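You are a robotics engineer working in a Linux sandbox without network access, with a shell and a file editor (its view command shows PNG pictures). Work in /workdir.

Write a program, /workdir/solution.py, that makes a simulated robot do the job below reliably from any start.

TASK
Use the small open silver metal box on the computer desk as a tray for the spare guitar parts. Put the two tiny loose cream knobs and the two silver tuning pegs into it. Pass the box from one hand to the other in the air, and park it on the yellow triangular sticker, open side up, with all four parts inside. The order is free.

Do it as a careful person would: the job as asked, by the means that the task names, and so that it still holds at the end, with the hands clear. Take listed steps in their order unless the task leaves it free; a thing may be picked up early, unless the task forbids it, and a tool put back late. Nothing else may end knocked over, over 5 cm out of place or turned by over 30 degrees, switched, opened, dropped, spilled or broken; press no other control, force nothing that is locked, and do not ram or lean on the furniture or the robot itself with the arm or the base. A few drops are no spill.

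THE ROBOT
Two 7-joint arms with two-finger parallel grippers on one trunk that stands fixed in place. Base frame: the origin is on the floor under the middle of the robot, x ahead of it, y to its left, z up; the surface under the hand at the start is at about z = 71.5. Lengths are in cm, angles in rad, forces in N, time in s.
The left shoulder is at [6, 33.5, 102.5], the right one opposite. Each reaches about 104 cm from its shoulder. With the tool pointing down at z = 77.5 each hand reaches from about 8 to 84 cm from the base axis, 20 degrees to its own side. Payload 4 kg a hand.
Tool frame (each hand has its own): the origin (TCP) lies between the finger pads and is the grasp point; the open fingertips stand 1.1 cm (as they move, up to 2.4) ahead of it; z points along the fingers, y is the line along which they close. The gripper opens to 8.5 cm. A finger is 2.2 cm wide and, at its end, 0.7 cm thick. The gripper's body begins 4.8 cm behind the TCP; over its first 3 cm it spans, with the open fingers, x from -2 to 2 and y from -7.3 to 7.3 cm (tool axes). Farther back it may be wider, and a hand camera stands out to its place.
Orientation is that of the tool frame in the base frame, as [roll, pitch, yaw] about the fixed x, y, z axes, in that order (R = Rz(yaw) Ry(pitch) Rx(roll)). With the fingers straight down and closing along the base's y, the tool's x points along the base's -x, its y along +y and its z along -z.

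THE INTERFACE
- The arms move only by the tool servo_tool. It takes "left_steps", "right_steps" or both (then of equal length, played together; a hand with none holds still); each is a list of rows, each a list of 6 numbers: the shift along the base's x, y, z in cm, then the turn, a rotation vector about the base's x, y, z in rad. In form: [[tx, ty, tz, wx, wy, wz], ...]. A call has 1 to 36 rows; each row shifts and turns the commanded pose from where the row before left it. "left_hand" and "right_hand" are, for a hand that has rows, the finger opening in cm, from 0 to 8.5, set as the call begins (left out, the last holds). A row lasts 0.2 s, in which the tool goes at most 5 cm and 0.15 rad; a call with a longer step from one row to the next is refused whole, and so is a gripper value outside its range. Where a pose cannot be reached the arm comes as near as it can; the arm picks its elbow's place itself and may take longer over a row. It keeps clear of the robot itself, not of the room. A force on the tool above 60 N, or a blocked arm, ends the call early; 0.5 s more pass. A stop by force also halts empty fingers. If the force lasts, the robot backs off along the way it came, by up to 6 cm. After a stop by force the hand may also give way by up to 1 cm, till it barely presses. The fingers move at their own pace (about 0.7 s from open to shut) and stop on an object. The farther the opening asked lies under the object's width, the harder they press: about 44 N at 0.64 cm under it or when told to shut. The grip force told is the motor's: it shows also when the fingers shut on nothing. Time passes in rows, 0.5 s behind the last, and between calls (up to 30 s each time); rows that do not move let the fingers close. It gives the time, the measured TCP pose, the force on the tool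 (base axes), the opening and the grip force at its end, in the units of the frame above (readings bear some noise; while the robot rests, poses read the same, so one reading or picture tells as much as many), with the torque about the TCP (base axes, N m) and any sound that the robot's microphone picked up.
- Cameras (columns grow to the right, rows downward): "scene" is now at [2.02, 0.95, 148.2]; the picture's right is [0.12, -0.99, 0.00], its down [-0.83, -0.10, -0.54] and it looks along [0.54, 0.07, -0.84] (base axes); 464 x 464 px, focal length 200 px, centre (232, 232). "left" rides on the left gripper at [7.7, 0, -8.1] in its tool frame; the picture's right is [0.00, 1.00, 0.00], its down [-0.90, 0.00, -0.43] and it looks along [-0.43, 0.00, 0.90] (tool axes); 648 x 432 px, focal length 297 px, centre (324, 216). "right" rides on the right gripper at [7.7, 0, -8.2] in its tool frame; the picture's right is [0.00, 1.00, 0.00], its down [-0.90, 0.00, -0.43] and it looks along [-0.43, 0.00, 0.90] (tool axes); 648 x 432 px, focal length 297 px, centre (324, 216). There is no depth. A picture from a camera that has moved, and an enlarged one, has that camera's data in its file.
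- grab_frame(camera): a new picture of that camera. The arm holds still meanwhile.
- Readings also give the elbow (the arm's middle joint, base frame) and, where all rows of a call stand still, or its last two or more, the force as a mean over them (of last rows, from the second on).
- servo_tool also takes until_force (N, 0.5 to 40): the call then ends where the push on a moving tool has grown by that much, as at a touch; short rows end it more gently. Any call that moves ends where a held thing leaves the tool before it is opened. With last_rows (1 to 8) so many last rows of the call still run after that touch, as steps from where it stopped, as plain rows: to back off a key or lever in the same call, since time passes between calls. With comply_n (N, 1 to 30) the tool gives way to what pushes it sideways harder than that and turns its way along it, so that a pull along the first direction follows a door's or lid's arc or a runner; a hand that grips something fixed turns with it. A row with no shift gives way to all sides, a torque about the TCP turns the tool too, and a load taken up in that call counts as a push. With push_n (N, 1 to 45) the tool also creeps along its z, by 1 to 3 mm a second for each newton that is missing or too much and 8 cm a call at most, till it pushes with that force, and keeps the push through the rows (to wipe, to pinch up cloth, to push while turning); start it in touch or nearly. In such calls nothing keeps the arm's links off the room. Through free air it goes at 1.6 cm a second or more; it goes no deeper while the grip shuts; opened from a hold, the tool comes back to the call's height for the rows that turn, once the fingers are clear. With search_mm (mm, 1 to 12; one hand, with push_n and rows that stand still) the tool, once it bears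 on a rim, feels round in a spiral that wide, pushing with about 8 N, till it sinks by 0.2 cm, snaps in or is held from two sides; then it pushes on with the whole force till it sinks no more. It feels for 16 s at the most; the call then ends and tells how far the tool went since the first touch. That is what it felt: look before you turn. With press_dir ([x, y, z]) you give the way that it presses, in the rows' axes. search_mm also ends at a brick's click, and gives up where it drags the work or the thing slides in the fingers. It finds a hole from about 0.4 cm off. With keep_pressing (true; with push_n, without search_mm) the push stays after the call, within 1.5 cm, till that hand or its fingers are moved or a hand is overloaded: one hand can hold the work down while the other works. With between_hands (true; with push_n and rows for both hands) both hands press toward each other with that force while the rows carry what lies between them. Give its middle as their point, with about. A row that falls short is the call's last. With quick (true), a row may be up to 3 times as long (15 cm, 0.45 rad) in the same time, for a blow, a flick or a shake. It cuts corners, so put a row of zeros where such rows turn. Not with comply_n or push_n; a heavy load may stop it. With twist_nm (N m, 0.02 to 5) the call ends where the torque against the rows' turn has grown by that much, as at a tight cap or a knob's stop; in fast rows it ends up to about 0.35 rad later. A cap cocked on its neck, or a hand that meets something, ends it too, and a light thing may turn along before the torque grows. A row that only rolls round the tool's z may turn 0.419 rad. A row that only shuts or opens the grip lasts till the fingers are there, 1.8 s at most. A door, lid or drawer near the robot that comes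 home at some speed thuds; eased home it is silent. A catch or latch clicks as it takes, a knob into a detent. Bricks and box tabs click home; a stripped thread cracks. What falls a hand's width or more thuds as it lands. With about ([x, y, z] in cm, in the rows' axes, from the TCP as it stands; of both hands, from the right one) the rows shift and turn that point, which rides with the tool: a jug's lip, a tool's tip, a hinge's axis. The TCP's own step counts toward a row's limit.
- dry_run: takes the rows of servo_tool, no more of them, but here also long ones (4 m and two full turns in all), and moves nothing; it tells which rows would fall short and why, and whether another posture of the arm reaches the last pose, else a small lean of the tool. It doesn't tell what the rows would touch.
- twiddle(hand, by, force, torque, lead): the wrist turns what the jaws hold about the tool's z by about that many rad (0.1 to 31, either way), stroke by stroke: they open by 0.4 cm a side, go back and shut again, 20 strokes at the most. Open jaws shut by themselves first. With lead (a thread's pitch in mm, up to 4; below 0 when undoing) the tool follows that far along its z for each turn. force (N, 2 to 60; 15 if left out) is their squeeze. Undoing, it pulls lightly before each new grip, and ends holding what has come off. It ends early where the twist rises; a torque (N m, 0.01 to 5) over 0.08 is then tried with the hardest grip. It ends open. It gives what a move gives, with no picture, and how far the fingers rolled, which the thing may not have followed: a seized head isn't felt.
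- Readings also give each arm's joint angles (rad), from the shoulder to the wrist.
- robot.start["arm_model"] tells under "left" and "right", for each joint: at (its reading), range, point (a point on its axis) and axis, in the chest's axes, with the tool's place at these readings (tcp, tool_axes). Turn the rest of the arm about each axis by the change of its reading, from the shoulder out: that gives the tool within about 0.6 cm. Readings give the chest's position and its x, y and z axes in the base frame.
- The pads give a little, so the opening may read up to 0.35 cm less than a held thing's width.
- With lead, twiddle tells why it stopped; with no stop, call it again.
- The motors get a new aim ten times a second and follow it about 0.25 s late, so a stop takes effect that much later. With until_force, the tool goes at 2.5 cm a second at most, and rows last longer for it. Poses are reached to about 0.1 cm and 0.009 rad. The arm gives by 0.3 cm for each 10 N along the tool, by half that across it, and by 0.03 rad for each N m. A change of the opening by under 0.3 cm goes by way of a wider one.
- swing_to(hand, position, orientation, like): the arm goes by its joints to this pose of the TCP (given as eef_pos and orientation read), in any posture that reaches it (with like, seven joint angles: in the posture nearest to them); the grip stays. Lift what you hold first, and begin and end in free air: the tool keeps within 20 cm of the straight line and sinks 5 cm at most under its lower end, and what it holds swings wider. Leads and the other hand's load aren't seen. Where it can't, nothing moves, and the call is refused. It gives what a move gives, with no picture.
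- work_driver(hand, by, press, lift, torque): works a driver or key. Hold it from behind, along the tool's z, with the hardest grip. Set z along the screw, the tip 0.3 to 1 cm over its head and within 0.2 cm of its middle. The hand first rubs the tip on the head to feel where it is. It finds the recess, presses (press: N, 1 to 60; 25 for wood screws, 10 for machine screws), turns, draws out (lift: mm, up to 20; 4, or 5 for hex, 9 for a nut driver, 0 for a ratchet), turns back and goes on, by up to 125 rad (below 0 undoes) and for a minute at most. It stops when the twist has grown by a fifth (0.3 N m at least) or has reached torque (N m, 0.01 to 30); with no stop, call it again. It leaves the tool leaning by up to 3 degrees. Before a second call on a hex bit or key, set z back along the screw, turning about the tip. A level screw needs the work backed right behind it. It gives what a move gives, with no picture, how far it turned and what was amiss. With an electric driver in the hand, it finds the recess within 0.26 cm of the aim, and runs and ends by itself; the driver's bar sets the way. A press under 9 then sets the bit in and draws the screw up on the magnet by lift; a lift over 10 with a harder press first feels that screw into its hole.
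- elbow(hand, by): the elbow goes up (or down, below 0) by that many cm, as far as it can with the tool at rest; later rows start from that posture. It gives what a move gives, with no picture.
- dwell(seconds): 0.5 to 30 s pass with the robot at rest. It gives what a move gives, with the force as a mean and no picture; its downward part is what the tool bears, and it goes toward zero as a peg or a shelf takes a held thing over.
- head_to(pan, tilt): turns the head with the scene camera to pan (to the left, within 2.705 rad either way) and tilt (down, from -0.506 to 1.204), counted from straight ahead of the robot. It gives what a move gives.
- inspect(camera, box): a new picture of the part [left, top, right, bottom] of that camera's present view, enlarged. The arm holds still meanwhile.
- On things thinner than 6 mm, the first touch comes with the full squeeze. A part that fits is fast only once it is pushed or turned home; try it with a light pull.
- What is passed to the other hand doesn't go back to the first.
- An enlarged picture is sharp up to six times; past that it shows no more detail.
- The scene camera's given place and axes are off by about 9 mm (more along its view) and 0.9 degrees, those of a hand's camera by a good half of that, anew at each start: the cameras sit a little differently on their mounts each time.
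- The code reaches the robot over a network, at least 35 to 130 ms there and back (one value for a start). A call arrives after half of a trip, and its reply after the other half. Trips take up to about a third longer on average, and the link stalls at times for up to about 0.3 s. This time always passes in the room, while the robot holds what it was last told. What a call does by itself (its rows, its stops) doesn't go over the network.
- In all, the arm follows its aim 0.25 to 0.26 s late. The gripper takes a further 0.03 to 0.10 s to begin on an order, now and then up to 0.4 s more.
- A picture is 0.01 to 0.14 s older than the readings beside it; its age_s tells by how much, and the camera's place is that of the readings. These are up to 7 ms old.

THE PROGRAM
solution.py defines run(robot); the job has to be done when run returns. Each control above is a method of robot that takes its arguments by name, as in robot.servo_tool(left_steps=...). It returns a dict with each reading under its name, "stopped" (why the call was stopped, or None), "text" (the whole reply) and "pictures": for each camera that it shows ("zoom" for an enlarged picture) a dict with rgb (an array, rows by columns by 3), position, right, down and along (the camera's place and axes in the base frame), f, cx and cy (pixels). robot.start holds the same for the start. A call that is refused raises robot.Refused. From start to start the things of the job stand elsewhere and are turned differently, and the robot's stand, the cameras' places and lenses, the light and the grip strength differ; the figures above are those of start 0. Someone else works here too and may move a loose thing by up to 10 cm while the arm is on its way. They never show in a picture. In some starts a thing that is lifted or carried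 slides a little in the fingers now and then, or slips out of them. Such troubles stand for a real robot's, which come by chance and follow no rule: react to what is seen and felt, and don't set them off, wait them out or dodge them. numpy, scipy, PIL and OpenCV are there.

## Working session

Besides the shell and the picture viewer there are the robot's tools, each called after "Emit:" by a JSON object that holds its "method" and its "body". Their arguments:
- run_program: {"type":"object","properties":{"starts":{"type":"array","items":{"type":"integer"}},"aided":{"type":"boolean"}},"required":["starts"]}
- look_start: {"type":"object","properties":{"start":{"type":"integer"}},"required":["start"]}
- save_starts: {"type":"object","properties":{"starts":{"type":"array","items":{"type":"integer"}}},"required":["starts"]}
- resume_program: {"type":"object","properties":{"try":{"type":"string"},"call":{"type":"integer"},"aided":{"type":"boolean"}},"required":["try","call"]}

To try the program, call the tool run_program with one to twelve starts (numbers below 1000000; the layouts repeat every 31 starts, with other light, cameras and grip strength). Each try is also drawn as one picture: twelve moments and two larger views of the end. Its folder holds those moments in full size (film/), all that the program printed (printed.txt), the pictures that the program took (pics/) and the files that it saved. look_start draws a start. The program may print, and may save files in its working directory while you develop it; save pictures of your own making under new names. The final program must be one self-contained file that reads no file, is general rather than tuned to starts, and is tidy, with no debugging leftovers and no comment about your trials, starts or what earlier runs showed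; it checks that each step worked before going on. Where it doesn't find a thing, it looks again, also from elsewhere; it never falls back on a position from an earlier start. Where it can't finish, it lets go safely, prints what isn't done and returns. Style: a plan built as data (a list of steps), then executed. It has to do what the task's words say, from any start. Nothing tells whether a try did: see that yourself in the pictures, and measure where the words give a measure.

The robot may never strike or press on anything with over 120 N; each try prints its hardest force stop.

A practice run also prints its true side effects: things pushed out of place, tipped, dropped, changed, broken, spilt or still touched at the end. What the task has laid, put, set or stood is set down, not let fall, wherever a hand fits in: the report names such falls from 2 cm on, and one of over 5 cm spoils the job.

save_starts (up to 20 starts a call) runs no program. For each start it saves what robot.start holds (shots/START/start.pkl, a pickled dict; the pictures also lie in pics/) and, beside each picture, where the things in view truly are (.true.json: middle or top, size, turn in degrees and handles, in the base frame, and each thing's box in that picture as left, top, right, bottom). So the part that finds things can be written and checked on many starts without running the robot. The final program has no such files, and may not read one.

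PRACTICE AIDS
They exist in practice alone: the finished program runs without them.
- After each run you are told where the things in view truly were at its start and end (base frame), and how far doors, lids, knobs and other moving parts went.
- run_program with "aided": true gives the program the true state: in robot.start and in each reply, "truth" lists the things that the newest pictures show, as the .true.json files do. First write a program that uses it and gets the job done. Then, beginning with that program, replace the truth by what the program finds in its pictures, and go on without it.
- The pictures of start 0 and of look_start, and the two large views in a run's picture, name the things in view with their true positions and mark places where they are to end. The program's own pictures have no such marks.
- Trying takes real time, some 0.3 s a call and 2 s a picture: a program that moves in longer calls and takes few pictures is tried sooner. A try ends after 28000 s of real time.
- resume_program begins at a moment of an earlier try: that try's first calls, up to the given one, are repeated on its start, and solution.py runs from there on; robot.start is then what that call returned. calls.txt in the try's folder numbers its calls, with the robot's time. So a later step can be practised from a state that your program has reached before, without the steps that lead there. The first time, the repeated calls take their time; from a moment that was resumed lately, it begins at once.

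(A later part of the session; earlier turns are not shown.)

```bash
cd /workdir && cat src/10_head* src/20_world* src/40_grasps*
```

```text
"""Pass the metal box from hand to hand, park it on the sticker and fill it with the guitar parts.

Lengths are in cm. Poses are 4 x 4 matrices in the base frame. The desk frame has its origin on the
front left corner of the desk top, with x away from the robot and z up.
"""
import copy
import itertools
from collections import Counter
from dataclasses import dataclass, field
from typing import Callable

import cv2
import numpy as np
from scipy import ndimage, sparse
from scipy.optimize import least_squares, minimize
from scipy.sparse.csgraph import dijkstra
from scipy.spatial import cKDTree
from scipy.spatial.transform import Rotation

HANDS = ("left", "right")
OTHER = {"left": "right", "right": "left"}
UP = np.array([0.0, 0.0, 1.0])


class Trouble(Exception):
    """A step did not work; it may be tried again."""


# ---------------------------------------------------------------- poses

def pose(position=(0, 0, 0), axes=None):
    matrix = np.eye(4)
    matrix[:3, 3] = position
    if axes is not None:
        matrix[:3, :3] = axes
    return matrix


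def about_z(degrees):
    return Rotation.from_euler("z", degrees, degrees=True).as_matrix()


def aim(azimuth, tilt, flipped=False):
    """Tool axes with the fingers leaning `tilt` degrees towards `azimuth` and closing level.

    The hand camera is on the lower side, or on the upper side when flipped.
    """
    a, t = np.radians([azimuth, tilt])
    z = np.array([np.sin(t) * np.cos(a), np.sin(t) * np.sin(a), -np.cos(t)])
    y = np.array([-np.sin(a), np.cos(a), 0.0]) * (-1 if flipped else 1)
    return np.column_stack([np.cross(y, z), y, z])


def carry(frames, points):
    """Points given in a frame (or in each of several frames), in the outer frame."""
    points = np.asarray(points, float)
    if frames.ndim == 2:
        return points @ frames[:3, :3].T + frames[:3, 3]
    return points @ frames[:, :3, :3].transpose(0, 2, 1) + frames[:, None, :3, 3]


def shifted(frames, shift):
    moved = np.array(frames, float)
    moved[..., :3, 3] += shift
    return moved


def backed(frames, distance):
    """Tool poses drawn back along their fingers."""
    return shifted(frames, -distance * frames[..., :3, 2])


def gap(a, b):
    """The shift and the turn (a rotation vector) from pose a to pose b."""
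    return b[:3, 3] - a[:3, 3], Rotation.from_matrix(b[:3, :3] @ a[:3, :3].T).as_rotvec()


def along(poses, count):
    """Evenly spaced poses on each of the straight moves through some poses."""
    shares, track = np.linspace(0, 1, count)[:, None], []
    for a, b in zip(poses, poses[1:]):
        shift, turn = gap(a, b)
        track.append(shifted(np.tile(a, (count, 1, 1)), shares * shift))
        track[-1][:, :3, :3] = Rotation.from_rotvec(shares * turn).as_matrix() @ a[:3, :3]
    return np.concatenate(track)


def turned(frame, pivot, axis, degrees):
    return pose(pivot, Rotation.from_rotvec(np.radians(degrees) * axis).as_matrix()) @ shifted(frame, -pivot)


def close(a, b, distance, angle):
    shift, turn = gap(a, b)
    return np.linalg.norm(shift) < distance and np.linalg.norm(turn) < angle


def unit(vectors):
    return vectors / np.maximum(np.linalg.norm(vectors, axis=-1, keepdims=True), 1e-9)


def heading(vector):
    return np.degrees(np.arctan2(vector[1], vector[0]))


def lean(frame):
    """How far a frame's z is from upright, in degrees."""
    return np.degrees(np.arccos(np.clip(frame[2, 2], -1, 1)))


# ---------------------------------------------------------------- shapes

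@dataclass
class Solid:
    """A box, or an upright cylinder, swollen by `pad`."""
    frame: np.ndarray
    half: tuple
    pad: float = 0.0
    round: bool = False

    def within(self, frame):
        return Solid(frame @ self.frame, self.half, self.pad, self.round)


def block(xs, ys, zs, rounding=0.0):
    spans = np.array([xs, ys, zs], float)
    return Solid(pose(spans.mean(1)), tuple(np.diff(spans)[:, 0] / 2 - rounding), rounding)


def drum(x, y, zs, radius, rounding=0.0):
    half = np.array([radius, radius, (zs[1] - zs[0]) / 2]) - rounding
    return Solid(pose((x, y, np.mean(zs))), tuple(half), rounding, round=True)


def rod(a, b, radius):
    a, b = np.array(a, float), np.array(b, float)
    axes = Rotation.align_vectors([b - a], [UP])[0].as_matrix()
    return Solid(pose((a + b) / 2, axes), (0, 0, np.linalg.norm(b - a) / 2), radius)


class Obstacles:
    """Signed distances to a set of solids."""

    def __init__(self, solids):
        self.solids = list(solids)
        inverse = np.linalg.inv([s.frame for s in self.solids]).astype(np.float32)
        self.axes = inverse[:, :3, :3].transpose(1, 0, 2)
        self.origin = inverse[:, :3, 3].T[:, :, None]
        self.half = np.float32([s.half for s in self.solids]).T[:, :, None]
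        self.pad = np.float32([s.pad for s in self.solids])[:, None]
        self.round = np.array([s.round for s in self.solids])

    def distance(self, points):
        flat = np.asarray(points, np.float32).reshape(-1, 3)
        nearest = np.empty(len(flat), np.float32)
        for i in range(0, len(flat), 2000):
            local = np.abs(self.axes @ flat[i:i + 2000].T + self.origin)
            local[0, self.round] = np.hypot(local[0, self.round], local[1, self.round])
            local -= self.half
            local[1, self.round] = -1e3
            outside = np.sqrt((np.maximum(local, 0) ** 2).sum(0))
            nearest[i:i + 2000] = (outside + np.minimum(local.max(0), 0) - self.pad).min(0)
        return nearest.reshape(np.shape(points)[:-1])

    def clearance(self, frames, balls):
        """The least gap of balls (rows of x, y, z, radius) that ride on each of the frames."""
        return (self.distance(carry(frames, balls[:, :3])) - balls[:, 3]).min(-1)

    def hide(self, points, eye):
        """Which of the points cannot be seen from the eye."""
        ways, lengths = unit(eye - points), np.linalg.norm(eye - points, axis=-1)
        gone, hidden = np.full(lengths.shape, 0.3), np.zeros(lengths.shape, bool)
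        for _ in range(40):
            going = ~hidden & (gone < lengths - 4)
            if not going.any():
                break
            room = self.distance(points[going] + gone[going, None] * ways[going])
            hidden[going] = room < 0.05
            gone[going] += np.maximum(room, 0.4)
        return hidden


# The furniture, in the desk frame. The monitor frame lies under the front of the square screen.
DESK_DEPTH, DESK_WIDTH, DESK_HEIGHT = 50.0, 94.0, 71.5
RISER_TOP, FOOT_TOP = 8.5, 9.9
STAND_FOOT = (8.0, -79.7, 8.0)
MONITOR = pose((26.4, -83.4, 0), about_z(-36))
DESK_TOP = block((0, DESK_DEPTH), (-DESK_WIDTH, 0), (-30, 0))
RISER = block((20.5, 52), (-93.5, -56.3), (6.5, RISER_TOP))
MONITOR_FOOT = block((-3.6, 12.6), (5.8, 23.8), (RISER_TOP, FOOT_TOP)).within(MONITOR)
KEY_TOPS = pose((27.1, -33.3, 2.72), Rotation.from_euler("xyz", (0.15, -3.9, 2), degrees=True).as_matrix())
KEYBOARD = [part.within(KEY_TOPS) for part in (
    block((-9.6, 9.5), (-23, 23), (-4, -0.9)),
    block((-6.4, 2.8), (-20.6, 20.6), (-1, 0)), block((2.8, 5), (-12.5, 20.6), (-1, 0)))]
SUPPORTS = [DESK_TOP, drum(*STAND_FOOT[:2], (0, 1.3), STAND_FOOT[2]), *KEYBOARD, RISER, MONITOR_FOOT]
FURNITURE = SUPPORTS + [
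    drum(22.5, -58.5, (0, 7), 1.6),                                     # riser leg
    drum(26, -66, (0, 4), 3),                                           # what lies under the riser
    block((-5.5, -4.2), (8.5, 21), (RISER_TOP, 9.3)).within(MONITOR),   # pen
    block((-0.2, 5), (-3, 33.3), (14.7, 45.2)).within(MONITOR),         # square screen
    block((4.7, 8), (10.8, 18.9), (FOOT_TOP, 15)).within(MONITOR),      # its neck
    block((-6, 8), (18, 26), (27.5, 46.5)).within(MONITOR),             # headphones
    rod((-3.4, 22.3, 28), (-3.9, 22.5, 13), -0.7).within(MONITOR),      # their cord, which gives way
    rod((-3.9, 22.5, 13), (-7.2, 29.4, 7), -0.7).within(MONITOR),
    block((37.5, 44), (-54.5, -12), (0, 32.5)),                         # wide screen
    drum(27.2, -90.5, (RISER_TOP, 19), 3.2),                            # can
    drum(33, -87.5, (RISER_TOP, 15), 2.8),                              # cup
    block((-3, 3.5), (-80, -77.5), (-6, 4)),                            # clamp
    rod((8, -79.7, 0), (8, -79.7, 32), 1.7),                            # stand
    rod((6.5, -79.7, 32.4), (9.5, -79.7, 32.4), 2.6),                   # hinge
    rod((9, -79.7, 32.4), (9, -47.8, 16.5), 1.3),                       # boom
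    rod((9, -60.5, 23), (12, -59.7, 23.5), 1.2),                        # its thumb screw
    rod((9, -47.5, 16.5), (8.4, -45.5, 11), 1.0),                       # microphone clip
    rod((8.2, -42.6, 11.4), (8.2, -38.2, 27.9), 2.8),                   # microphone
    rod((8.3, -43.5, 9), (8.3, -46.5, 5.3), 0.4),                       # loop hanging from it
    block((-120, 70), (9, 90), (-70, 7)),                               # bench on the left
    block((8, 70), (15, 90), (7, 19)),                                  # things on it
    block((3, 70), (-160, -96), (-70, 24)),                             # stack on the right
    block((53, 70), (-160, 90), (-70, 150)),                            # wall
]
CLEAR_GROUND = [block((2, 16.5), (-68, -2), (-1, 0)), block((2, 30), (-68, -58), (-1, 0)),
                block((21, 32), (-79, -58), (RISER_TOP - 1, RISER_TOP))]
TRUNK = [
    block((-14, 18.5), (-44, 44), (80, 89.6)),
    rod((-2, 0, 0), (-2, 0, 140), 5),
    rod((0, 0, 146), (0, 0, 152), 9),
    rod((6, 33, 90), (6, 33, 101), 5),
    rod((6, -33, 90), (6, -33, 101), 5),
]


def ground(points):
    """The points (desk frame) set onto the highest surface over them on which a thing can lie."""
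    points = np.array(points, float) * (1, 1, 0)
    for solid in SUPPORTS:
        normal, top = solid.frame[:3, 2], carry(solid.frame, solid.half[2] * UP)
        on_top = points + ((top - points) @ normal / normal[2])[..., None] * UP
        over = Obstacles([solid]).distance(on_top) < 0.01
        points[over] = on_top[over]
    return points


# The things of the job. Each frame lies under the thing's middle, with x along its length.
BOX_LENGTH, BOX_WIDTH, BOX_HEIGHT, WALL, FLOOR = 12.0, 6.6, 3.6, 0.25, 0.4


def box_walls(thickness):
    x, y, heights = BOX_LENGTH / 2 - WALL, BOX_WIDTH / 2 - WALL, (0, BOX_HEIGHT)
    return ([block((-x - WALL, x + WALL), sorted((s * y, s * (y + thickness))), heights) for s in (-1, 1)]
            + [block(sorted((s * x, s * (x + thickness))), (-y - WALL, y + WALL), heights) for s in (-1, 1)])


BOX_FLOOR, FULL_BOX = (block((-BOX_LENGTH / 2, BOX_LENGTH / 2), (-BOX_WIDTH / 2, BOX_WIDTH / 2), (0, top))
                       for top in (FLOOR, BOX_HEIGHT))
SHAPES = {
    "box": box_walls(WALL) + [BOX_FLOOR],
    "knob": [drum(0, 0, (0, 0.33), 0.75), drum(0, 0, (0.5, 1.8), 0.54, 0.17)],
    "peg": [block((-2.08, 0.1), (-0.78, 0.78), (0, 0.95), 0.12),    # body
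            block((1.0, 2.13), (-0.87, 0.87), (0, 1.73), 0.3),      # button
            rod((-1.93, 0, 1.38), (1.0, 0, 1.38), 0.24),            # shaft
            rod((-1.0, 0, 1.6), (-1.0, 0, 2.71), 0.28)],            # post
}


def ring(count):
    angles = np.linspace(0, 2 * np.pi, count, endpoint=False)
    return np.column_stack([np.cos(angles), np.sin(angles)])


def outline_points(solid):
    """The corners of a block, or points round both ends of a drum, without the swelling."""
    signs = [(*xy, z) for xy in (ring(16) if solid.round else itertools.product((-1, 1), repeat=2)) for z in (-1, 1)]
    return carry(solid.frame, np.unique(np.array(signs) * solid.half, axis=0))


@dataclass(eq=False)
class Thing:
    kind: str
    frame: np.ndarray
    views: list = field(default_factory=list)       # the pictures that show it where it now is

    @property
    def place(self):
        return self.frame[:3, 3]

    def solids(self):
        return [s.within(self.frame) for s in SHAPES[self.kind]]

    def bulk(self):
        """Its solids, with a box taken as full."""
        return [FULL_BOX.within(self.frame)] if self.kind == "box" else self.solids()

    def balls(self):
        """Balls (rows of x, y, z, radius) that span the thing, in its own frame."""
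        if self.kind == "box":
            steps = np.linspace(-1, 1, 5)
            return np.array([(x * BOX_LENGTH / 2, y * BOX_WIDTH / 2, z, 0)
                             for x in steps for y in steps[::2] for z in (0, BOX_HEIGHT)])
        return np.array([(*point, s.pad) for s in SHAPES[self.kind] for point in outline_points(s)[::3 if s.round else 1]])

    def bottom(self):
        balls = self.balls()
        return (carry(self.frame, balls[:, :3])[:, 2] - balls[:, 3]).min()


# ---------------------------------------------------------------- the hand and the arm

PAD_HALF, PAD_THICK = 1.1, 0.65
HAND_BODY = np.array([
    (0, 0, -27, 5.8), (0, 0, -23, 5.2), (0, 0, -19, 4.7), (0, 0, -16, 4.5), (0, 0, -13.5, 4.4), (0, 0, -11.3, 4.2),
    (0, 1.8, -7.4, 2.7), (0, -1.8, -7.4, 2.7),
    (-4.8, 1.2, -8.9, 0.8), (-4.8, -1.2, -8.9, 0.8), (-4.8, 1.2, -12, 0.8), (-4.8, -1.2, -12, 0.8),
    (8.3, 0.6, -10.1, 2.2), (8.3, -0.6, -10.1, 2.2), (5.5, 0, -11.5, 1.3),
    (5.8, 2.7, -15.5, 3.1), (5.8, 0, -15.5, 3.1), (5.8, -2.7, -15.5, 3.1)])


def tip_reach(opening):
    """How far the fingertips stand ahead of the TCP."""
    return np.interp(opening, (0, 1.5, 3.5, 5, 6.6, 7.6, 8.5), (2.4, 2.4, 2.3, 2.1, 1.75, 1.45, 1.1))


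def finger_balls(opening, fine=True):
    """Both fingers with their links, as balls in the tool frame."""
    tip, inner = tip_reach(opening), opening / 2
    across = np.linspace(-PAD_HALF, PAD_HALF, 5 if fine else 2)
    balls = [(x, inner + y, tip - back, 0) for x in across
             for y, backs in ((0, (0, 0.6, 1.2, 1.9, 2.7)), (PAD_THICK, (0,)), (2 * PAD_THICK, (0.7, 1.3, 2, 2.7, 3.4)))
             for back in (backs if fine else backs[:1])]
    knuckle = np.array([inner + 2.45, tip - 4.9])
    elbow = np.array([np.interp(opening, (0, 3.5, 8.5), (5.6, 6.0, 6.3)), np.interp(opening, (0, 8.5), (-7, -9))])
    for x in (-0.6, 0.6):
        balls += [(x, *(knuckle + share * (elbow - knuckle)), 0.85) for share in (0, 0.25, 0.5, 0.75, 1)]
        balls += [(1.9 * x, inner + 0.8, tip - 4.5, 0.75), (1.9 * x, inner / 2 + 1.0, tip / 2 - 6.3, 0.8)]
    balls = np.array(balls)
    return np.vstack([balls, balls * (1, -1, 1, 1)])


def hand_balls(opening, fine=True):
    return np.vstack([HAND_BODY, finger_balls(opening, fine)])


class Arm:
    """Kinematics of one arm, from the model that the robot tells."""
    LINKS = ((1, 3, np.linspace(0.45, 0.85, 3), 6.5), (3, 5, np.zeros(1), 8.0),
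             (3, 5, np.linspace(0.2, 0.8, 4), 5.8), (3, 5, np.ones(1), 6.5))

    def __init__(self, start, hand):
        model = start["arm_model"][hand]
        chest = pose(start["chest position"], np.array(start["chest axes"]).T)
        self.rest = np.array(model["at"])
        self.low, self.high = np.array(model["range"]).T
        self.points = carry(chest, model["point"])
        self.axes = unit(np.array(model["axis"]) @ chest[:3, :3].T)
        self.tool = chest @ pose(model["tcp"], Rotation.from_matrix(np.array(model["tool_axes"]).T).as_matrix())
        self.cross = np.array([np.cross(np.eye(3), axis) for axis in self.axes])
        tool, points, axes = (v[0] for v in self.forward(np.zeros(7)))
        self.shoulder, self.straight = points[1], tool[:3, :3]
        self.upper, self.lower = points[3, 2] - points[1, 2], points[5, 2] - points[3, 2]
        self.wrist = tool[2, 3] - points[5, 2]
        self.signs = np.sign(axes.sum(1))

    def forward(self, joints):
        """Tool poses, and a point and the direction of each joint axis, for rows of joint angles."""
        turn = (np.atleast_2d(joints) - self.rest)[:, :, None, None]
        spins = np.eye(3) + np.sin(turn) * self.cross + (1 - np.cos(turn)) * (self.cross @ self.cross)
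        link = np.tile(np.eye(4), (len(turn), 1, 1))
        points, axes = np.empty((2, len(turn), 7, 3))
        for j in range(7):
            points[:, j] = link[:, :3, :3] @ self.points[j] + link[:, :3, 3]
            axes[:, j] = link[:, :3, :3] @ self.axes[j]
            link[:, :3, :3] = link[:, :3, :3] @ spins[:, j]
            link[:, :3, 3] = points[:, j] - link[:, :3, :3] @ self.points[j]
        return link @ self.tool, points, axes

    def follow(self, joints, targets, rounds=6):
        """The joint angles nearest to the given ones that reach the targets, and whether they do."""
        joints = np.array(np.atleast_2d(joints), float)
        for _ in range(rounds):
            tools, points, axes = self.forward(joints)
            turn = Rotation.from_matrix(targets[..., :3, :3] @ tools[:, :3, :3].transpose(0, 2, 1)).as_rotvec()
            error = np.hstack([(targets[..., :3, 3] - tools[:, :3, 3]) / 30, turn])
            rates = np.concatenate([np.cross(axes, tools[:, None, :3, 3] - points) / 30, axes], 2)
            step = rates @ np.linalg.solve(rates.transpose(0, 2, 1) @ rates + 2e-4 * np.eye(6), error[..., None])
            joints += step[..., 0] * np.minimum(1, 0.3 / (np.abs(step).max(1) + 1e-9))
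        return joints, np.linalg.norm(error, axis=1) < 2e-3

    def slack(self, joints):
        """How far the joints are from their ends, the elbow from being stretched."""
        low = self.low + (0, 0, 0, 0.15, 0, 0, 0)
        return np.minimum(joints - low, self.high - joints).min(-1)

    def reaches(self, targets):
        span = np.linalg.norm(targets[..., :3, 3] - self.wrist * targets[..., :3, 2] - self.shoulder, axis=-1)
        return (span > 27) & (span < self.upper + self.lower - 0.6)

    def rough_postures(self, targets):
        """Joint angles that nearly reach tool poses, for a range of elbow places and both ways of the wrist."""
        swivels = np.radians(np.arange(-100, 101, 12.5))
        targets = targets[self.reaches(targets)]
        targets, swivel = np.repeat(targets, len(swivels), 0), np.tile(swivels, len(targets))[:, None]
        line = targets[:, :3, 3] - self.wrist * targets[:, :3, 2] - self.shoulder
        span = np.linalg.norm(line, axis=1, keepdims=True)
        ahead, side = line / span, unit(np.cross(line, UP))
        forth = (self.upper ** 2 - self.lower ** 2 + span ** 2) / (2 * span)
        elbow = forth * ahead + np.sqrt(self.upper ** 2 - forth ** 2) * (
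            np.cos(swivel) * np.cross(side, ahead) + np.sin(swivel) * side)
        upper, lower = unit(elbow), unit(line - elbow)
        hinge = unit(np.cross(upper, lower))
        upper_axes, lower_axes = (np.stack([np.cross(hinge, v), hinge, v], 2) for v in (upper, lower))
        hand_axes = lower_axes.transpose(0, 2, 1) @ targets[:, :3, :3] @ self.straight.T
        bend = np.arccos((upper * lower).sum(1))[:, None]
        joints = np.vstack([np.hstack([self.ball_joint(upper_axes, self.signs[1]), bend, self.ball_joint(hand_axes, way)])
                            for way in (1, -1)]) * self.signs
        return joints[self.slack(joints) > -0.05]

    def postures(self, target):
        joints = self.rough_postures(target[None])
        if not len(joints):
            return joints
        joints, reached = self.follow(joints, target)
        return joints[reached & (self.slack(joints) > 0.08)]

    @staticmethod
    def ball_joint(axes, way):
        """The turns about z, y and z that give these axes."""
        return np.column_stack([np.arctan2(way * axes[:, 1, 2], way * axes[:, 0, 2]),
                                way * np.arccos(np.clip(axes[:, 2, 2], -1, 1)),
                                np.arctan2(way * axes[:, 2, 1], -way * axes[:, 2, 0])])

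    def link_balls(self, points):
        """Centres and radii of balls that cover the upper arm and the forearm."""
        centres = [points[:, None, a] + shares[:, None] * (points[:, None, b] - points[:, None, a])
                   for a, b, shares, _ in self.LINKS]
        return np.concatenate(centres, 1), np.concatenate([np.full(len(s), r) for _, _, s, r in self.LINKS])

    def gaps(self, joints, balls, obstacles):
        """The tool poses, and the gaps to the obstacles of the links and of balls that ride on the tool."""
        tools, points, _ = self.forward(joints)
        centres, radii = self.link_balls(points)
        return tools, obstacles.distance(centres) - radii, obstacles.distance(carry(tools, balls[:, :3])) - balls[:, 3]

    def clearance(self, joints, balls, obstacles):
        return np.hstack(self.gaps(joints, balls, obstacles)[1:]).min(1)

    def solids(self, joints, opening):
        """The arm and its hand as an obstacle to the other one."""
        (tool,), (points,), _ = self.forward(joints)
        return [rod(points[1], points[3], 6), rod(points[3], points[5], 5.5)] + hand_solids(tool, opening)


def hand_solids(tool, opening):
    tip, inner = tip_reach(opening), opening / 2
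    parts = [rod((0, 0, -31), (0, 0, -24), 5.5), drum(0, 0, (-24, -10), 4.0),
             block((-2.1, 2.1), (-7.4, 7.4), (-10, -5.5)), block((-2, 2), (-inner - 4, inner + 4), (-5.5, tip - 4)),
             block((-5.6, 0), (-1.8, 1.8), (-12.6, -8.2)), block((0, 10), (-1.7, 1.7), (-12.5, -8.2)),
             block((0, 8), (-4.8, 4.8), (-18.2, -13))]
    parts += [block((-PAD_HALF, PAD_HALF), sorted((s * inner, s * (inner + 2 * PAD_THICK))), (tip - 4, tip))
              for s in (-1, 1)]
    return [part.within(tool) for part in parts]


# ---------------------------------------------------------------- ways to hold things

@dataclass
class Grip:
    """Where the pads meet a thing, in its frame. Without an axis they close across its z from any side."""
    point: tuple
    axis: tuple
    width: float
    opening: float
    depth: float        # how far the pads' lowest corner goes below the point
    cost: float = 0.0
    offsets: tuple = (0.0,)


GRIPS = {
    "knob": [Grip((0, 0, 1.2), None, 1.1, opening, 0.65, cost, (0, -0.3, 0.3, -0.55, 0.55))
             for opening, cost in ((3.0, 0), (2.2, 0.5))]
    + [Grip((0, 0, 0.9), (0, 0, 1), 1.8, 3.4, 0.45)],               # both ends
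    "peg": [Grip((-1.0, 0, 2.45), None, 0.6, 2.6, 0.55),            # post
            Grip((-1.1, 0, 0.7), (0, 1, 0), 1.6, 3.6, 0.45, 1.0),   # body
            Grip((1.55, 0, 0.87), (0, 1, 0), 1.75, 3.6, 0.6, 1.2),  # button
            Grip((1.55, 0, 0.87), (0, 0, 1), 1.75, 3.6, 0.6, 1.2),
            Grip((0, 0, 0.75), (1, 0, 0), 4.3, 6.0, 0.5, 2.0)],     # both ends
    "box": [Grip((x, 0, 2.4), (0, 1, 0), BOX_WIDTH, 8.5, 1.3, 0.1 * abs(x)) for x in (-4.2, -3, 0, 3, 4.2)]
    + [Grip((s * (BOX_LENGTH - WALL) / 2, 0, 2.5), (1, 0, 0), WALL, 2.6, 1.1, 2.0) for s in (-1, 1)]
    + [Grip((x, s * (BOX_WIDTH - WALL) / 2, 2.5), (0, 1, 0), WALL, 2.6, 1.1, 2.5)
       for x in (-3, 0, 3) for s in (-1, 1)],
}
TILTS = (0, 10, 20, 28, 35, 42, 48, 54, 60, 66)
SCOOP_TILTS = (54, 60, 64, 68, 71, 74, 76)


@dataclass
class Grasp:
    tool: np.ndarray
    grip: Grip
    cost: float


def tool_at(corner, azimuth, tilt, flipped, width):
    """The tool pose that puts the pads' lowest corner on a point."""
    axes = aim(azimuth, tilt, flipped)
    return pose(corner + axes @ (PAD_HALF if flipped else -PAD_HALF, 0, -tip_reach(width)), axes)


def chord_middle(depth, tilt):
    """How far the middle of the pads' level chord, `depth` over their lowest corner, lies ahead of that corner."""
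    t = np.radians(max(tilt, 0.01))
    return (min(depth / np.tan(t), (2 * PAD_HALF - depth * np.sin(t)) / np.cos(t)) - depth * np.tan(t)) / 2


def grasps_of(thing, scooping=False):
    """For each grip that suits the way the thing lies, its grasps from all sides.

    Scooping grasps reach far under things: they hold with the very fingertips, nearly level, with the camera on top.
    """
    axes, lowest = thing.frame[:3, :3], thing.bottom()
    for grip in GRIPS[thing.kind]:
        rolling = grip.axis is None and abs(axes[2, 2]) < 0.9
        if grip.axis is None and not rolling:
            azimuths = np.arange(0, 360, 5 if scooping else 10)
        else:
            closing = unit(np.cross(UP, axes[:, 2])) if rolling else axes @ grip.axis
            if abs(closing[2]) > 0.35:
                continue
            azimuths = heading(closing) + np.array([-90, 90])
        point = carry(thing.frame, grip.point)
        depth = min(grip.depth + 0.1 * scooping, point[2] - lowest - (0.1 if rolling else 0.25))
        if scooping:
            holds = [(tilt, True, beyond, 2 - 3 * beyond) for tilt in SCOOP_TILTS for beyond in (0.05, 0.25, 0.5)]
        else:
            holds = [(tilt, flipped, offset - chord_middle(depth, tilt), 0.3 * flipped + 4 * offset ** 2 + abs(offset))
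                     for tilt, flipped, offset in itertools.product(TILTS, (False, True), grip.offsets)]
        aheads = [about_z(azimuth)[:, 0] for azimuth in azimuths]
        yield grip, [Grasp(tool_at(point - depth * UP + beyond * ahead, azimuth, tilt, flipped, grip.width), grip,
                           grip.cost + 2 * rolling + (tilt / 40) ** 2 + cost)
                     for azimuth, ahead in zip(azimuths, aheads) for tilt, flipped, beyond, cost in holds]


def shortfall(clearance, wanted):
    """A cost that grows from 0 to 1 as a clearance shrinks from what is wanted to nothing."""
    return np.maximum(1 - clearance / wanted, 0) ** 2
```

```bash
cd /workdir && cat src/45_paths* src/50_body*
```

```text
# ---------------------------------------------------------------- ways through the room

class PathFinder:
    """Finds a way through joint space that keeps an arm clear, and what it carries low over clear ground."""
    SWEEP = np.array([60, 70, 45, 50, 25, 33, 10.0])    # cm that the hand moves for a radian of each joint
    GROUND = Obstacles(CLEAR_GROUND)
    OVER_GROUND, OVER_DESK = (Obstacles([Solid(solid.frame, (*solid.half[:2], 99)) for solid in solids])
                              for solids in (CLEAR_GROUND, [DESK_TOP]))

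    def __init__(self, arm, balls, obstacles, desk, load, random):
        self.arm, self.balls, self.obstacles, self.desk, self.load, self.random = arm, balls, obstacles, desk, load, random
        self.ends = self.at_ends = self.margin = None

    def plan(self, start, goal):
        """The postures to swing through."""
        self.ends, self.margin = np.array([start, goal]), 1.2
        self.at_ends = self.arm.clearance(self.ends, self.balls, self.obstacles)
        ways = [way for sketch in ([start, goal], self.low_way()) for way in self.relaxed(sketch)]
        for margin in (1.8, 1.8, 1.2):
            if not ways:
                self.margin = margin
                sketch, self.margin = self.search(start, goal), 1.15
                ways = self.relaxed(sketch)
        if not ways:
            raise Trouble("no free way for the arm")
        return self.corners(min(ways, key=lambda way: way[0])[1], 7 if self.load else 60)[1:]

    def room(self, joints):
        """Positive where the arm keeps its margin, which shrinks towards ends that are tighter themselves."""
        near_ends = (self.at_ends - 0.2 * abs(self.at_ends) - 0.15 + 0.06 * self.length(joints[:, None], self.ends)).min(1)
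        return self.arm.clearance(joints, self.balls, self.obstacles) - np.minimum(self.margin, near_ends)

    def load_places(self, tools):
        return carry(np.linalg.inv(self.desk) @ tools, [self.load.frame[:3, 3]])[:, 0]

    def strain(self, joints):
        """What each cm of a way costs at these postures."""
        tools, links, gaps = self.arm.gaps(joints, self.balls, self.obstacles)
        pressure = np.hstack([shortfall(links, 5.5), shortfall(gaps, np.where(self.balls[:, 3] > 0, 3.6, 3.0))])
        total = (1 + 20 * np.linalg.norm(pressure, axis=1) + 150 * shortfall(np.hstack([links, gaps]).min(1), 2.2)
                 + 3 * shortfall(self.arm.slack(joints), 0.3))
        if self.load:
            places = self.load_places(tools)
            away = self.GROUND.distance(places)
            total += 0.8 * np.hypot(np.maximum(away - 2.5, 0), 1)
            for region, weight in ((self.OVER_GROUND, 11), (self.OVER_DESK, 18)):
                total += weight * (1 + np.tanh(region.distance(places) / (1.2 + 0.3 * away)))
            if self.load.thing.kind == "box":
                total += 300 * (1 - tools[:, 2, :3] @ self.load.up)
        return total

    def low_postures(self, ends, count=12000):
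        """Random postures that hold the load a little over the furniture between two places."""
        places = self.random.uniform((1, ends[:, 1].min(), 0), (max(*ends[:, 0], 18), ends[:, 1].max(), 0), (count, 3))
        places = ground(places) + UP * (3 + self.random.exponential(1.5, (count, 1)))
        angles = self.random.uniform((0, 120, 0), (360, 180, 360), (count, 3))
        tools = shifted(np.tile(np.eye(4), (count, 1, 1)), carry(self.desk, places))
        tools[:, :3, :3] = Rotation.from_euler("ZYZ", angles, degrees=True).as_matrix()
        tools = tools @ pose(-self.load.frame[:3, 3])
        joints = self.arm.rough_postures(tools[self.obstacles.clearance(tools, self.balls) > 1.5])
        return self.random.permutation(joints)[:19000]

    def low_way(self, links=30):
        """For a long carry of a part, the cheapest chain through a web of low postures; its links are checked as used."""
        if not self.load or self.load.thing.kind == "box":
            return None
        ends = self.load_places(self.arm.forward(self.ends)[0])
        if np.linalg.norm(ends[1] - ends[0]) < 25:
            return None
        round_ends = self.ends + self.random.normal(0, 6, (600, 2, 7)) / self.SWEEP
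        nodes = np.vstack([self.ends, *round_ends, self.low_postures(ends)])
        strains = self.strain(nodes)
        kept = (strains < 60) & (self.arm.slack(nodes) > 0.1) | (np.arange(len(nodes)) < 2)
        nodes, strains = nodes[kept], strains[kept]
        if len(nodes) <= links:
            return None
        lengths, near = (found[:, 1:] for found in cKDTree(nodes * self.SWEEP).query(nodes * self.SWEEP, links + 1))
        web = sparse.csr_matrix(((lengths * (strains[:, None] + strains[near]) / 2).ravel(), near.ravel(),
                                 links * np.arange(len(nodes) + 1)), (len(nodes), len(nodes)))
        web, tolls, best, lowest = web.maximum(web.T), {}, None, 1e5
        for _ in range(80):
            totals, before = dijkstra(web, indices=0, return_predecessors=True)
            if totals[1] > 0.85 * lowest:
                break
            chain = [1]
            while chain[0]:
                chain.insert(0, before[chain[0]])
            steps = list(zip(chain, chain[1:]))
            for i, j in set(steps) - set(tolls):
                tolls[i, j] = web[i, j] = web[j, i] = self.toll(nodes[[i, j]]) if self.free(nodes[i], nodes[j]) else 1e6
            if sum(map(tolls.get, steps)) < lowest:
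                best, lowest = list(nodes[chain]), sum(map(tolls.get, steps))
        return best

    def toll(self, path):
        return sum(self.length(a, b) * self.strain(self.line(a, b, 3)).mean() for a, b in zip(path, path[1:]))

    def length(self, a, b):
        return np.linalg.norm((a - b) * self.SWEEP, axis=-1)

    def line(self, a, b, step=1.2):
        return np.linspace(a, b, int(self.length(a, b) / step) + 2)

    def free(self, a, b):
        line = self.line(a, b)
        return all(self.room(part).min() > 0 for part in (line[3::7], line) if len(part))

    def extend(self, tree, goal, limit):
        """Grows a tree of (joints, parent) towards a goal; tells whether it grew and whether it arrived."""
        near = int(np.argmin(self.length(np.array([node for node, _ in tree]), goal)))
        line = self.line(tree[near][0], goal)
        count = 1
        while count < min(len(line), limit):
            blocked = self.room(line[count:count + 10]) <= 0
            count += int(np.argmax(blocked)) if blocked.any() else len(blocked)
            if blocked.any():
                break
        if count > 2 or count == len(line):
            tree.append((line[count - 1], near))
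        return count > 2 or count == len(line), count == len(line)

    def search(self, start, goal, rounds=600):
        if self.free(start, goal):
            return [start, goal]
        trees = [[(start, None)], [(goal, None)]]
        for i in range(rounds):
            spread = self.random.choice((0.15, 0.3, 0.6)) * (1 + 2 * i / rounds)
            sample = start + self.random.uniform(-0.1, 1.1) * (goal - start) + self.random.normal(0, spread, 7)
            sample = np.clip(sample, self.arm.low + 0.1, self.arm.high - 0.1)
            mine, other = trees[i % 2], trees[1 - i % 2]
            if self.extend(mine, sample, 21)[0] and self.extend(other, mine[-1][0], np.inf)[1]:
                return self.shorten(self.branch(trees[0])[::-1] + self.branch(trees[1])[1:])
        return None

    @staticmethod
    def branch(tree):
        nodes, index = [], len(tree) - 1
        while index is not None:
            node, index = tree[index]
            nodes.append(node)
        return nodes

    def shorten(self, path):
        for i in range(60):
            if len(path) > 2:
                a, b = sorted(self.random.choice(len(path) - 1, 2, replace=False))
                cut = [path[k] + self.random.uniform() * (path[k + 1] - path[k]) for k in (a, b)]
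                if self.free(*cut):
                    path = path[:a + 1] + cut + path[b + 1:]
            if i % 20 == 19:
                kept = [0]
                while kept[-1] < len(path) - 1:
                    later = range(len(path) - 1, kept[-1] + 1, -1)
                    kept.append(next((k for k in later if self.free(path[kept[-1]], path[k])), kept[-1] + 1))
                path = [path[k] for k in kept]
        return path

    def divided(self, path):
        return np.vstack([self.line(a, b, 6)[:-1] for a, b in zip(path, path[1:])] + [path[-1]])

    def spaced(self, path, step):
        marks = np.r_[0, np.cumsum(self.length(np.array(path[1:]), np.array(path[:-1])))]
        even = np.linspace(0, marks[-1], int(np.clip(marks[-1] / step, 3, 50)) + 1)
        return np.column_stack([np.interp(even, marks, column) for column in np.transpose(path)])

    def relaxed(self, path):
        """Lets a path settle like an elastic band. Gives the toll and the postures of its last free stage, if any."""
        if path is None:
            return []
        probes, stiffness = np.vstack([np.zeros(7), 0.05 * np.eye(7)]), 0.2

        def cost(flat):
            nodes = np.vstack([band[0], flat.reshape(-1, 7), band[-1]])
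            steps = np.diff(nodes, axis=0)
            lengths = np.linalg.norm(steps, axis=1, keepdims=True) + 1e-6
            middles = (nodes[1:] + nodes[:-1])[:, None] / 2
            strains = self.strain(((middles + probes) / self.SWEEP).reshape(-1, 7)).reshape(-1, 8)
            push = lengths * (strains[:, 1:] - strains[:, :1]) / 0.05 / 2
            pull = steps * (strains[:, :1] / lengths + 2 * stiffness)
            slope = push[1:] + push[:-1] + pull[:-1] - pull[1:]
            return (strains[:, :1] * lengths + stiffness * lengths ** 2).sum(), slope.ravel()

        stages, last = [self.divided(path)], np.inf
        for _ in range(10):
            band = self.spaced(stages[-1], 6) * self.SWEEP
            low = np.maximum(band[1:-1] - 5, (self.arm.low + 0.1) * self.SWEEP).ravel()
            high = np.minimum(band[1:-1] + 5, (self.arm.high - 0.1) * self.SWEEP).ravel()
            result = minimize(cost, band[1:-1].ravel(), jac=True, method="L-BFGS-B", options={"maxfun": 10},
                              bounds=np.column_stack([low, np.maximum(low, high)]))
            stages.append(np.vstack([band[0], result.x.reshape(-1, 7), band[-1]]) / self.SWEEP)
            if result.fun > 0.97 * last:
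                break
            last = result.fun
        return next(([(self.toll(stage), stage)] for stage in stages[::-1] if all(map(self.free, stage, stage[1:]))), [])

    def corners(self, path, stride):
        """Fewer postures for the same way, between which the tool goes `stride` at most, nearly straight."""
        path = self.divided(path)
        track = self.arm.forward(path)[0][:, :3, 3]

        def direct(i, k):
            line = self.line(path[i], path[k])
            places = self.arm.forward(line)[0][:, :3, 3]
            return (self.length(path[i:k, None], line).min(1).max() < 3 and np.abs(path[k] - path[i]).max() < 2
                    and np.linalg.norm(track[k] - track[i]) < stride
                    and np.linalg.norm(places - np.linspace(track[i], track[k], len(line)), axis=1).max() < 10
                    and places[:, 2].min() > min(track[i, 2], track[k, 2]) - 2 and self.free(path[i], path[k]))

        kept = [0]
        while kept[-1] < len(path) - 1:
            end = kept[-1] + 1
            while end < len(path) - 1 and direct(kept[-1], end + 1):
                end += 1
            kept.append(end)
        return path[kept]


# ---------------------------------------------------------------- moving

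@dataclass
class Load:
    """A held thing: its frame and what was up as it lay, both in tool axes, and its width in the fingers."""
    thing: Thing
    frame: np.ndarray
    up: np.ndarray
    grip: Grip
    width: float

    @classmethod
    def taken(cls, thing, tool, grip):
        return cls(thing, np.linalg.inv(tool) @ thing.frame, tool[2, :3], grip, grip.width)

    def balls(self):
        balls = self.thing.balls()
        return np.column_stack([carry(self.frame, balls[:, :3]), balls[:, 3]])


@dataclass
class Routes:
    """The postures from which an arm can follow a chain of straight moves, and where each one ends."""
    first: np.ndarray
    last: np.ndarray
    cost: np.ndarray

    def __len__(self):
        return len(self.cost)

    def costs_from(self, joints):
        return self.cost + np.linalg.norm((self.first - np.asarray(joints)[..., None, :]) * JOINT_COST, axis=-1)

    def best(self, joints, then=None):
        """The best first posture when coming from `joints`, with an eye on the routes that follow."""
        costs = self.costs_from(joints)
        if then is not None:
            costs = costs + 2 * then.costs_from(self.last).min(1)
        return self.first[np.argmin(costs)]


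JOINT_COST = np.array([1, 1.2, 0.8, 1, 0.7, 0.8, 0.6])
STRAY = 12.0        # how far a thing may go when it is moved or falls
REST = {"left": (26, 47, 112), "right": (26, -47, 114)}


class Body:
    """The robot, what it holds, what it knows to stand around it, and its collision-free moves."""

    def __init__(self, robot):
        self.robot, self.state = robot, robot.start
        self.arms = {hand: Arm(robot.start, hand) for hand in HANDS}
        self.loads = dict.fromkeys(HANDS)
        self.desk = self.sticker = None
        self.doubt = 0.0        # how far the furniture may be from where it is believed to be
        self.things = []
        self.contents = []      # the parts in the box, in its frame; they are not among the things
        self.lost = []          # things as they were last believed to be, before they went missing
        self.fallen = []        # the kinds of those that slipped and have not been looked for
        self.random = np.random.default_rng(0)

    def call(self, control, **arguments):
        try:
            reply = getattr(self.robot, control)(**arguments)
        except self.robot.Refused as refusal:
            raise Trouble(f"{control} was refused: {refusal}") from None
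        if "left_eef_pos" in reply:
            self.state = reply
        return reply

    def tool(self, hand):
        axes = Rotation.from_euler("xyz", self.state[f"{hand}_orientation"]).as_matrix()
        return pose(self.state[f"{hand}_eef_pos"], axes)

    def joints(self, hand):
        return np.array(self.state[f"{hand}_joint angles"])

    def opening(self, hand):
        return float(np.clip(self.state[f"{hand}_width"], 0, 8.5))

    # What is in the way.

    def furniture(self):
        return [Solid(self.desk @ s.frame, s.half, s.pad + self.doubt, s.round) for s in FURNITURE]

    def held(self):
        """The things in the hands, at their present places."""
        for hand, load in self.loads.items():
            if load:
                load.thing.frame = self.tool(hand) @ load.frame
        return [load.thing for load in self.loads.values() if load]

    def loose(self, but=()):
        """The things that lie about. A missing box may be anywhere round its last place, or on the whole desk."""
        solids = [s for thing in self.things if thing not in [*but, *self.held()] for s in thing.bulk()]
        if not self.known("box"):
            heights = self.desk[2, 3] + np.array([0, BOX_HEIGHT])
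            solids += ([drum(*box.place[:2], heights, STRAY + BOX_LENGTH / 2) for box in self.missing("box")[:1]]
                       or [DESK_TOP.within(shifted(self.desk, BOX_HEIGHT * UP))])
        return solids

    def known(self, kind):
        return [thing for thing in self.things if thing.kind == kind]

    def missing(self, kind):
        return [thing for thing in reversed(self.lost) if thing.kind == kind]

    def stowed(self, box):
        return [Thing(part.kind, box.frame @ part.frame) for part in self.contents]

    def stow(self, part, box):
        self.things.remove(part)
        part.frame = np.linalg.inv(box.frame) @ part.frame
        self.contents.append(part)

    def lose(self, thing):
        self.things.remove(thing)
        self.lost.append(thing)

    def other_arm(self, hand):
        other = OTHER[hand]
        solids = self.arms[other].solids(self.joints(other), self.opening(other))
        load = self.loads[other]
        return solids + (Thing(load.thing.kind, self.tool(other) @ load.frame).solids() if load else [])

    def obstacles(self, hand):
        return Obstacles(self.furniture() + TRUNK + self.loose() + self.other_arm(hand))

    def balls(self, hand):
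        balls, load = hand_balls(self.opening(hand), fine=False), self.loads[hand]
        return np.vstack([balls, load.balls()]) if load else balls

    def routes(self, hand, poses, beside=(), margin=0.7):
        """The postures from which straight moves through these poses keep the arm's links clear."""
        arm = self.arms[hand]
        first = arm.postures(poses[0]) if arm.reaches(np.array(poses)).all() else np.empty((0, 7))
        if not len(first):
            return Routes(first, first, np.empty(0))
        obstacles = Obstacles(self.furniture() + TRUNK + list(beside))
        joints, good = first, np.ones(len(first), bool)
        slack, room = np.full((2, len(first)), np.inf)
        for target in poses:
            joints, reached = arm.follow(joints, target)
            tools, points, _ = arm.forward(joints)
            centres, radii = arm.link_balls(points)
            room = np.minimum(room, (obstacles.distance(centres) - radii).min(1))
            slack = np.minimum(slack, arm.slack(joints))
            good &= reached
        good &= (room > margin) & (slack > 0.08) & (obstacles.clearance(np.array(poses), HAND_BODY).min() > margin - 0.5)
        cost = 3 * shortfall(room, 5) + 3 * shortfall(slack, 0.45) + (np.maximum(140 - points[:, 3, 2], 0) / 25) ** 2
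        return Routes(first[good], joints[good], cost[good])

    # Moves.

    def check_loads(self, reply):
        if "left the tool" in (reply["stopped"] or ""):
            self.call("dwell", seconds=1)
        for hand, load in self.loads.items():
            if load and self.opening(hand) < load.width - max(0.35 * load.width, 0.12):
                self.held()
                self.loads[hand] = None
                if load.thing not in self.held():
                    self.lose(load.thing)
                    self.fallen.append(load.thing.kind)
                self.fingers(hand, load.width)
                raise Trouble(f"the {load.thing.kind} slipped out of the {hand} hand")

    def line(self, hand, target, step=1.5, touch=None):
        """A straight move. With `touch` (N) it ends at a contact and tells whether there was one."""
        shift, turn = gap(self.tool(hand), target)
        rows = int(min(max(np.linalg.norm(shift) / step, np.linalg.norm(turn) / 0.06) + 1, 36))
        guard = {"until_force": touch} if touch else {}
        reply = self.call("servo_tool", **{f"{hand}_steps": [(np.r_[shift, turn] / rows).tolist()] * rows}, **guard)
        self.check_loads(reply)
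        if reply["stopped"] and touch:
            return True
        if not close(self.tool(hand), target, 0.8, 0.08):
            raise Trouble(f"the {hand} hand fell short of its aim ({reply['stopped']})")
        return False

    def feel(self, hand, target, step, touch):
        """A straight move that ends at a lasting contact; tells how far short of the target it ended."""
        short = np.inf
        for _ in range(3):
            touched = self.line(hand, target, step, touch)
            before, short = short, np.linalg.norm(gap(self.tool(hand), target)[0])
            if not touched or short < 0.45 or before - short < 0.35:
                break
        return short

    def fingers(self, hand, opening):
        if abs(opening - self.opening(hand)) > 0.15:
            self.call("servo_tool", **{f"{hand}_steps": [[0.0] * 6] * 2, f"{hand}_hand": float(np.clip(opening, 0, 8.5))})

    def swing(self, hand, joints, halvings=3):
        """A move by the joints. If it is refused, it is made in halves, and the shortest piece as a guarded line."""
        (tool,), _, _ = self.arms[hand].forward(joints)
        try:
            reply = self.call("swing_to", hand=hand, position=tool[:3, 3].tolist(), like=joints.tolist(),
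                              orientation=Rotation.from_matrix(tool[:3, :3]).as_euler("xyz").tolist())
        except Trouble:
            if halvings:
                self.swing(hand, (self.joints(hand) + joints) / 2, halvings - 1)
                self.swing(hand, joints, halvings - 1)
            elif self.feel(hand, tool, step=1.0, touch=6) > 1.5:
                raise
            return
        self.check_loads(reply)
        if not close(self.tool(hand), tool, 1.5, 0.15):
            raise Trouble(f"the {hand} arm did not arrive ({reply['stopped']})")

    def travel(self, hand, goal):
        """Takes the arm to a posture round everything that is known; with a load, slowly and low over clear ground."""
        start, load = self.joints(hand), self.loads[hand]
        if np.abs(goal - start).max() > 0.01:
            finder = PathFinder(self.arms[hand], self.balls(hand), self.obstacles(hand), self.desk, load, self.random)
            for joints in finder.plan(start, goal):
                self.swing(hand, joints)

    def rise(self, hand, height):
        """Takes a hand straight up, as far towards a height over the desk as there is room."""
        tool = self.tool(hand)
        track = along([tool, shifted(tool, max(self.desk[2, 3] + height - tool[2, 3], 0) * UP)], 9)
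        room = Obstacles(self.furniture() + self.other_arm(hand)).clearance(track, self.balls(hand))
        free = np.logical_and.accumulate((room >= min(room[0], 1)) & self.arms[hand].reaches(track))
        if free.any() and track[free][-1, 2, 3] > tool[2, 3] + 0.5:
            self.line(hand, track[free][-1])

    def at_rest(self, hand):
        return np.linalg.norm(self.tool(hand)[:3, 3] - REST[hand]) < 2

    def rest(self, hand):
        """Takes an empty hand out of the way, to the robot's own side."""
        if not self.at_rest(hand) and not self.loads[hand]:
            options = [self.routes(hand, [pose(REST[hand], aim(azimuth, 0))]) for azimuth in range(0, 360, 60)]
            routes = min(filter(len, options), key=lambda option: option.costs_from(self.joints(hand)).min())
            self.travel(hand, routes.best(self.joints(hand)))
```

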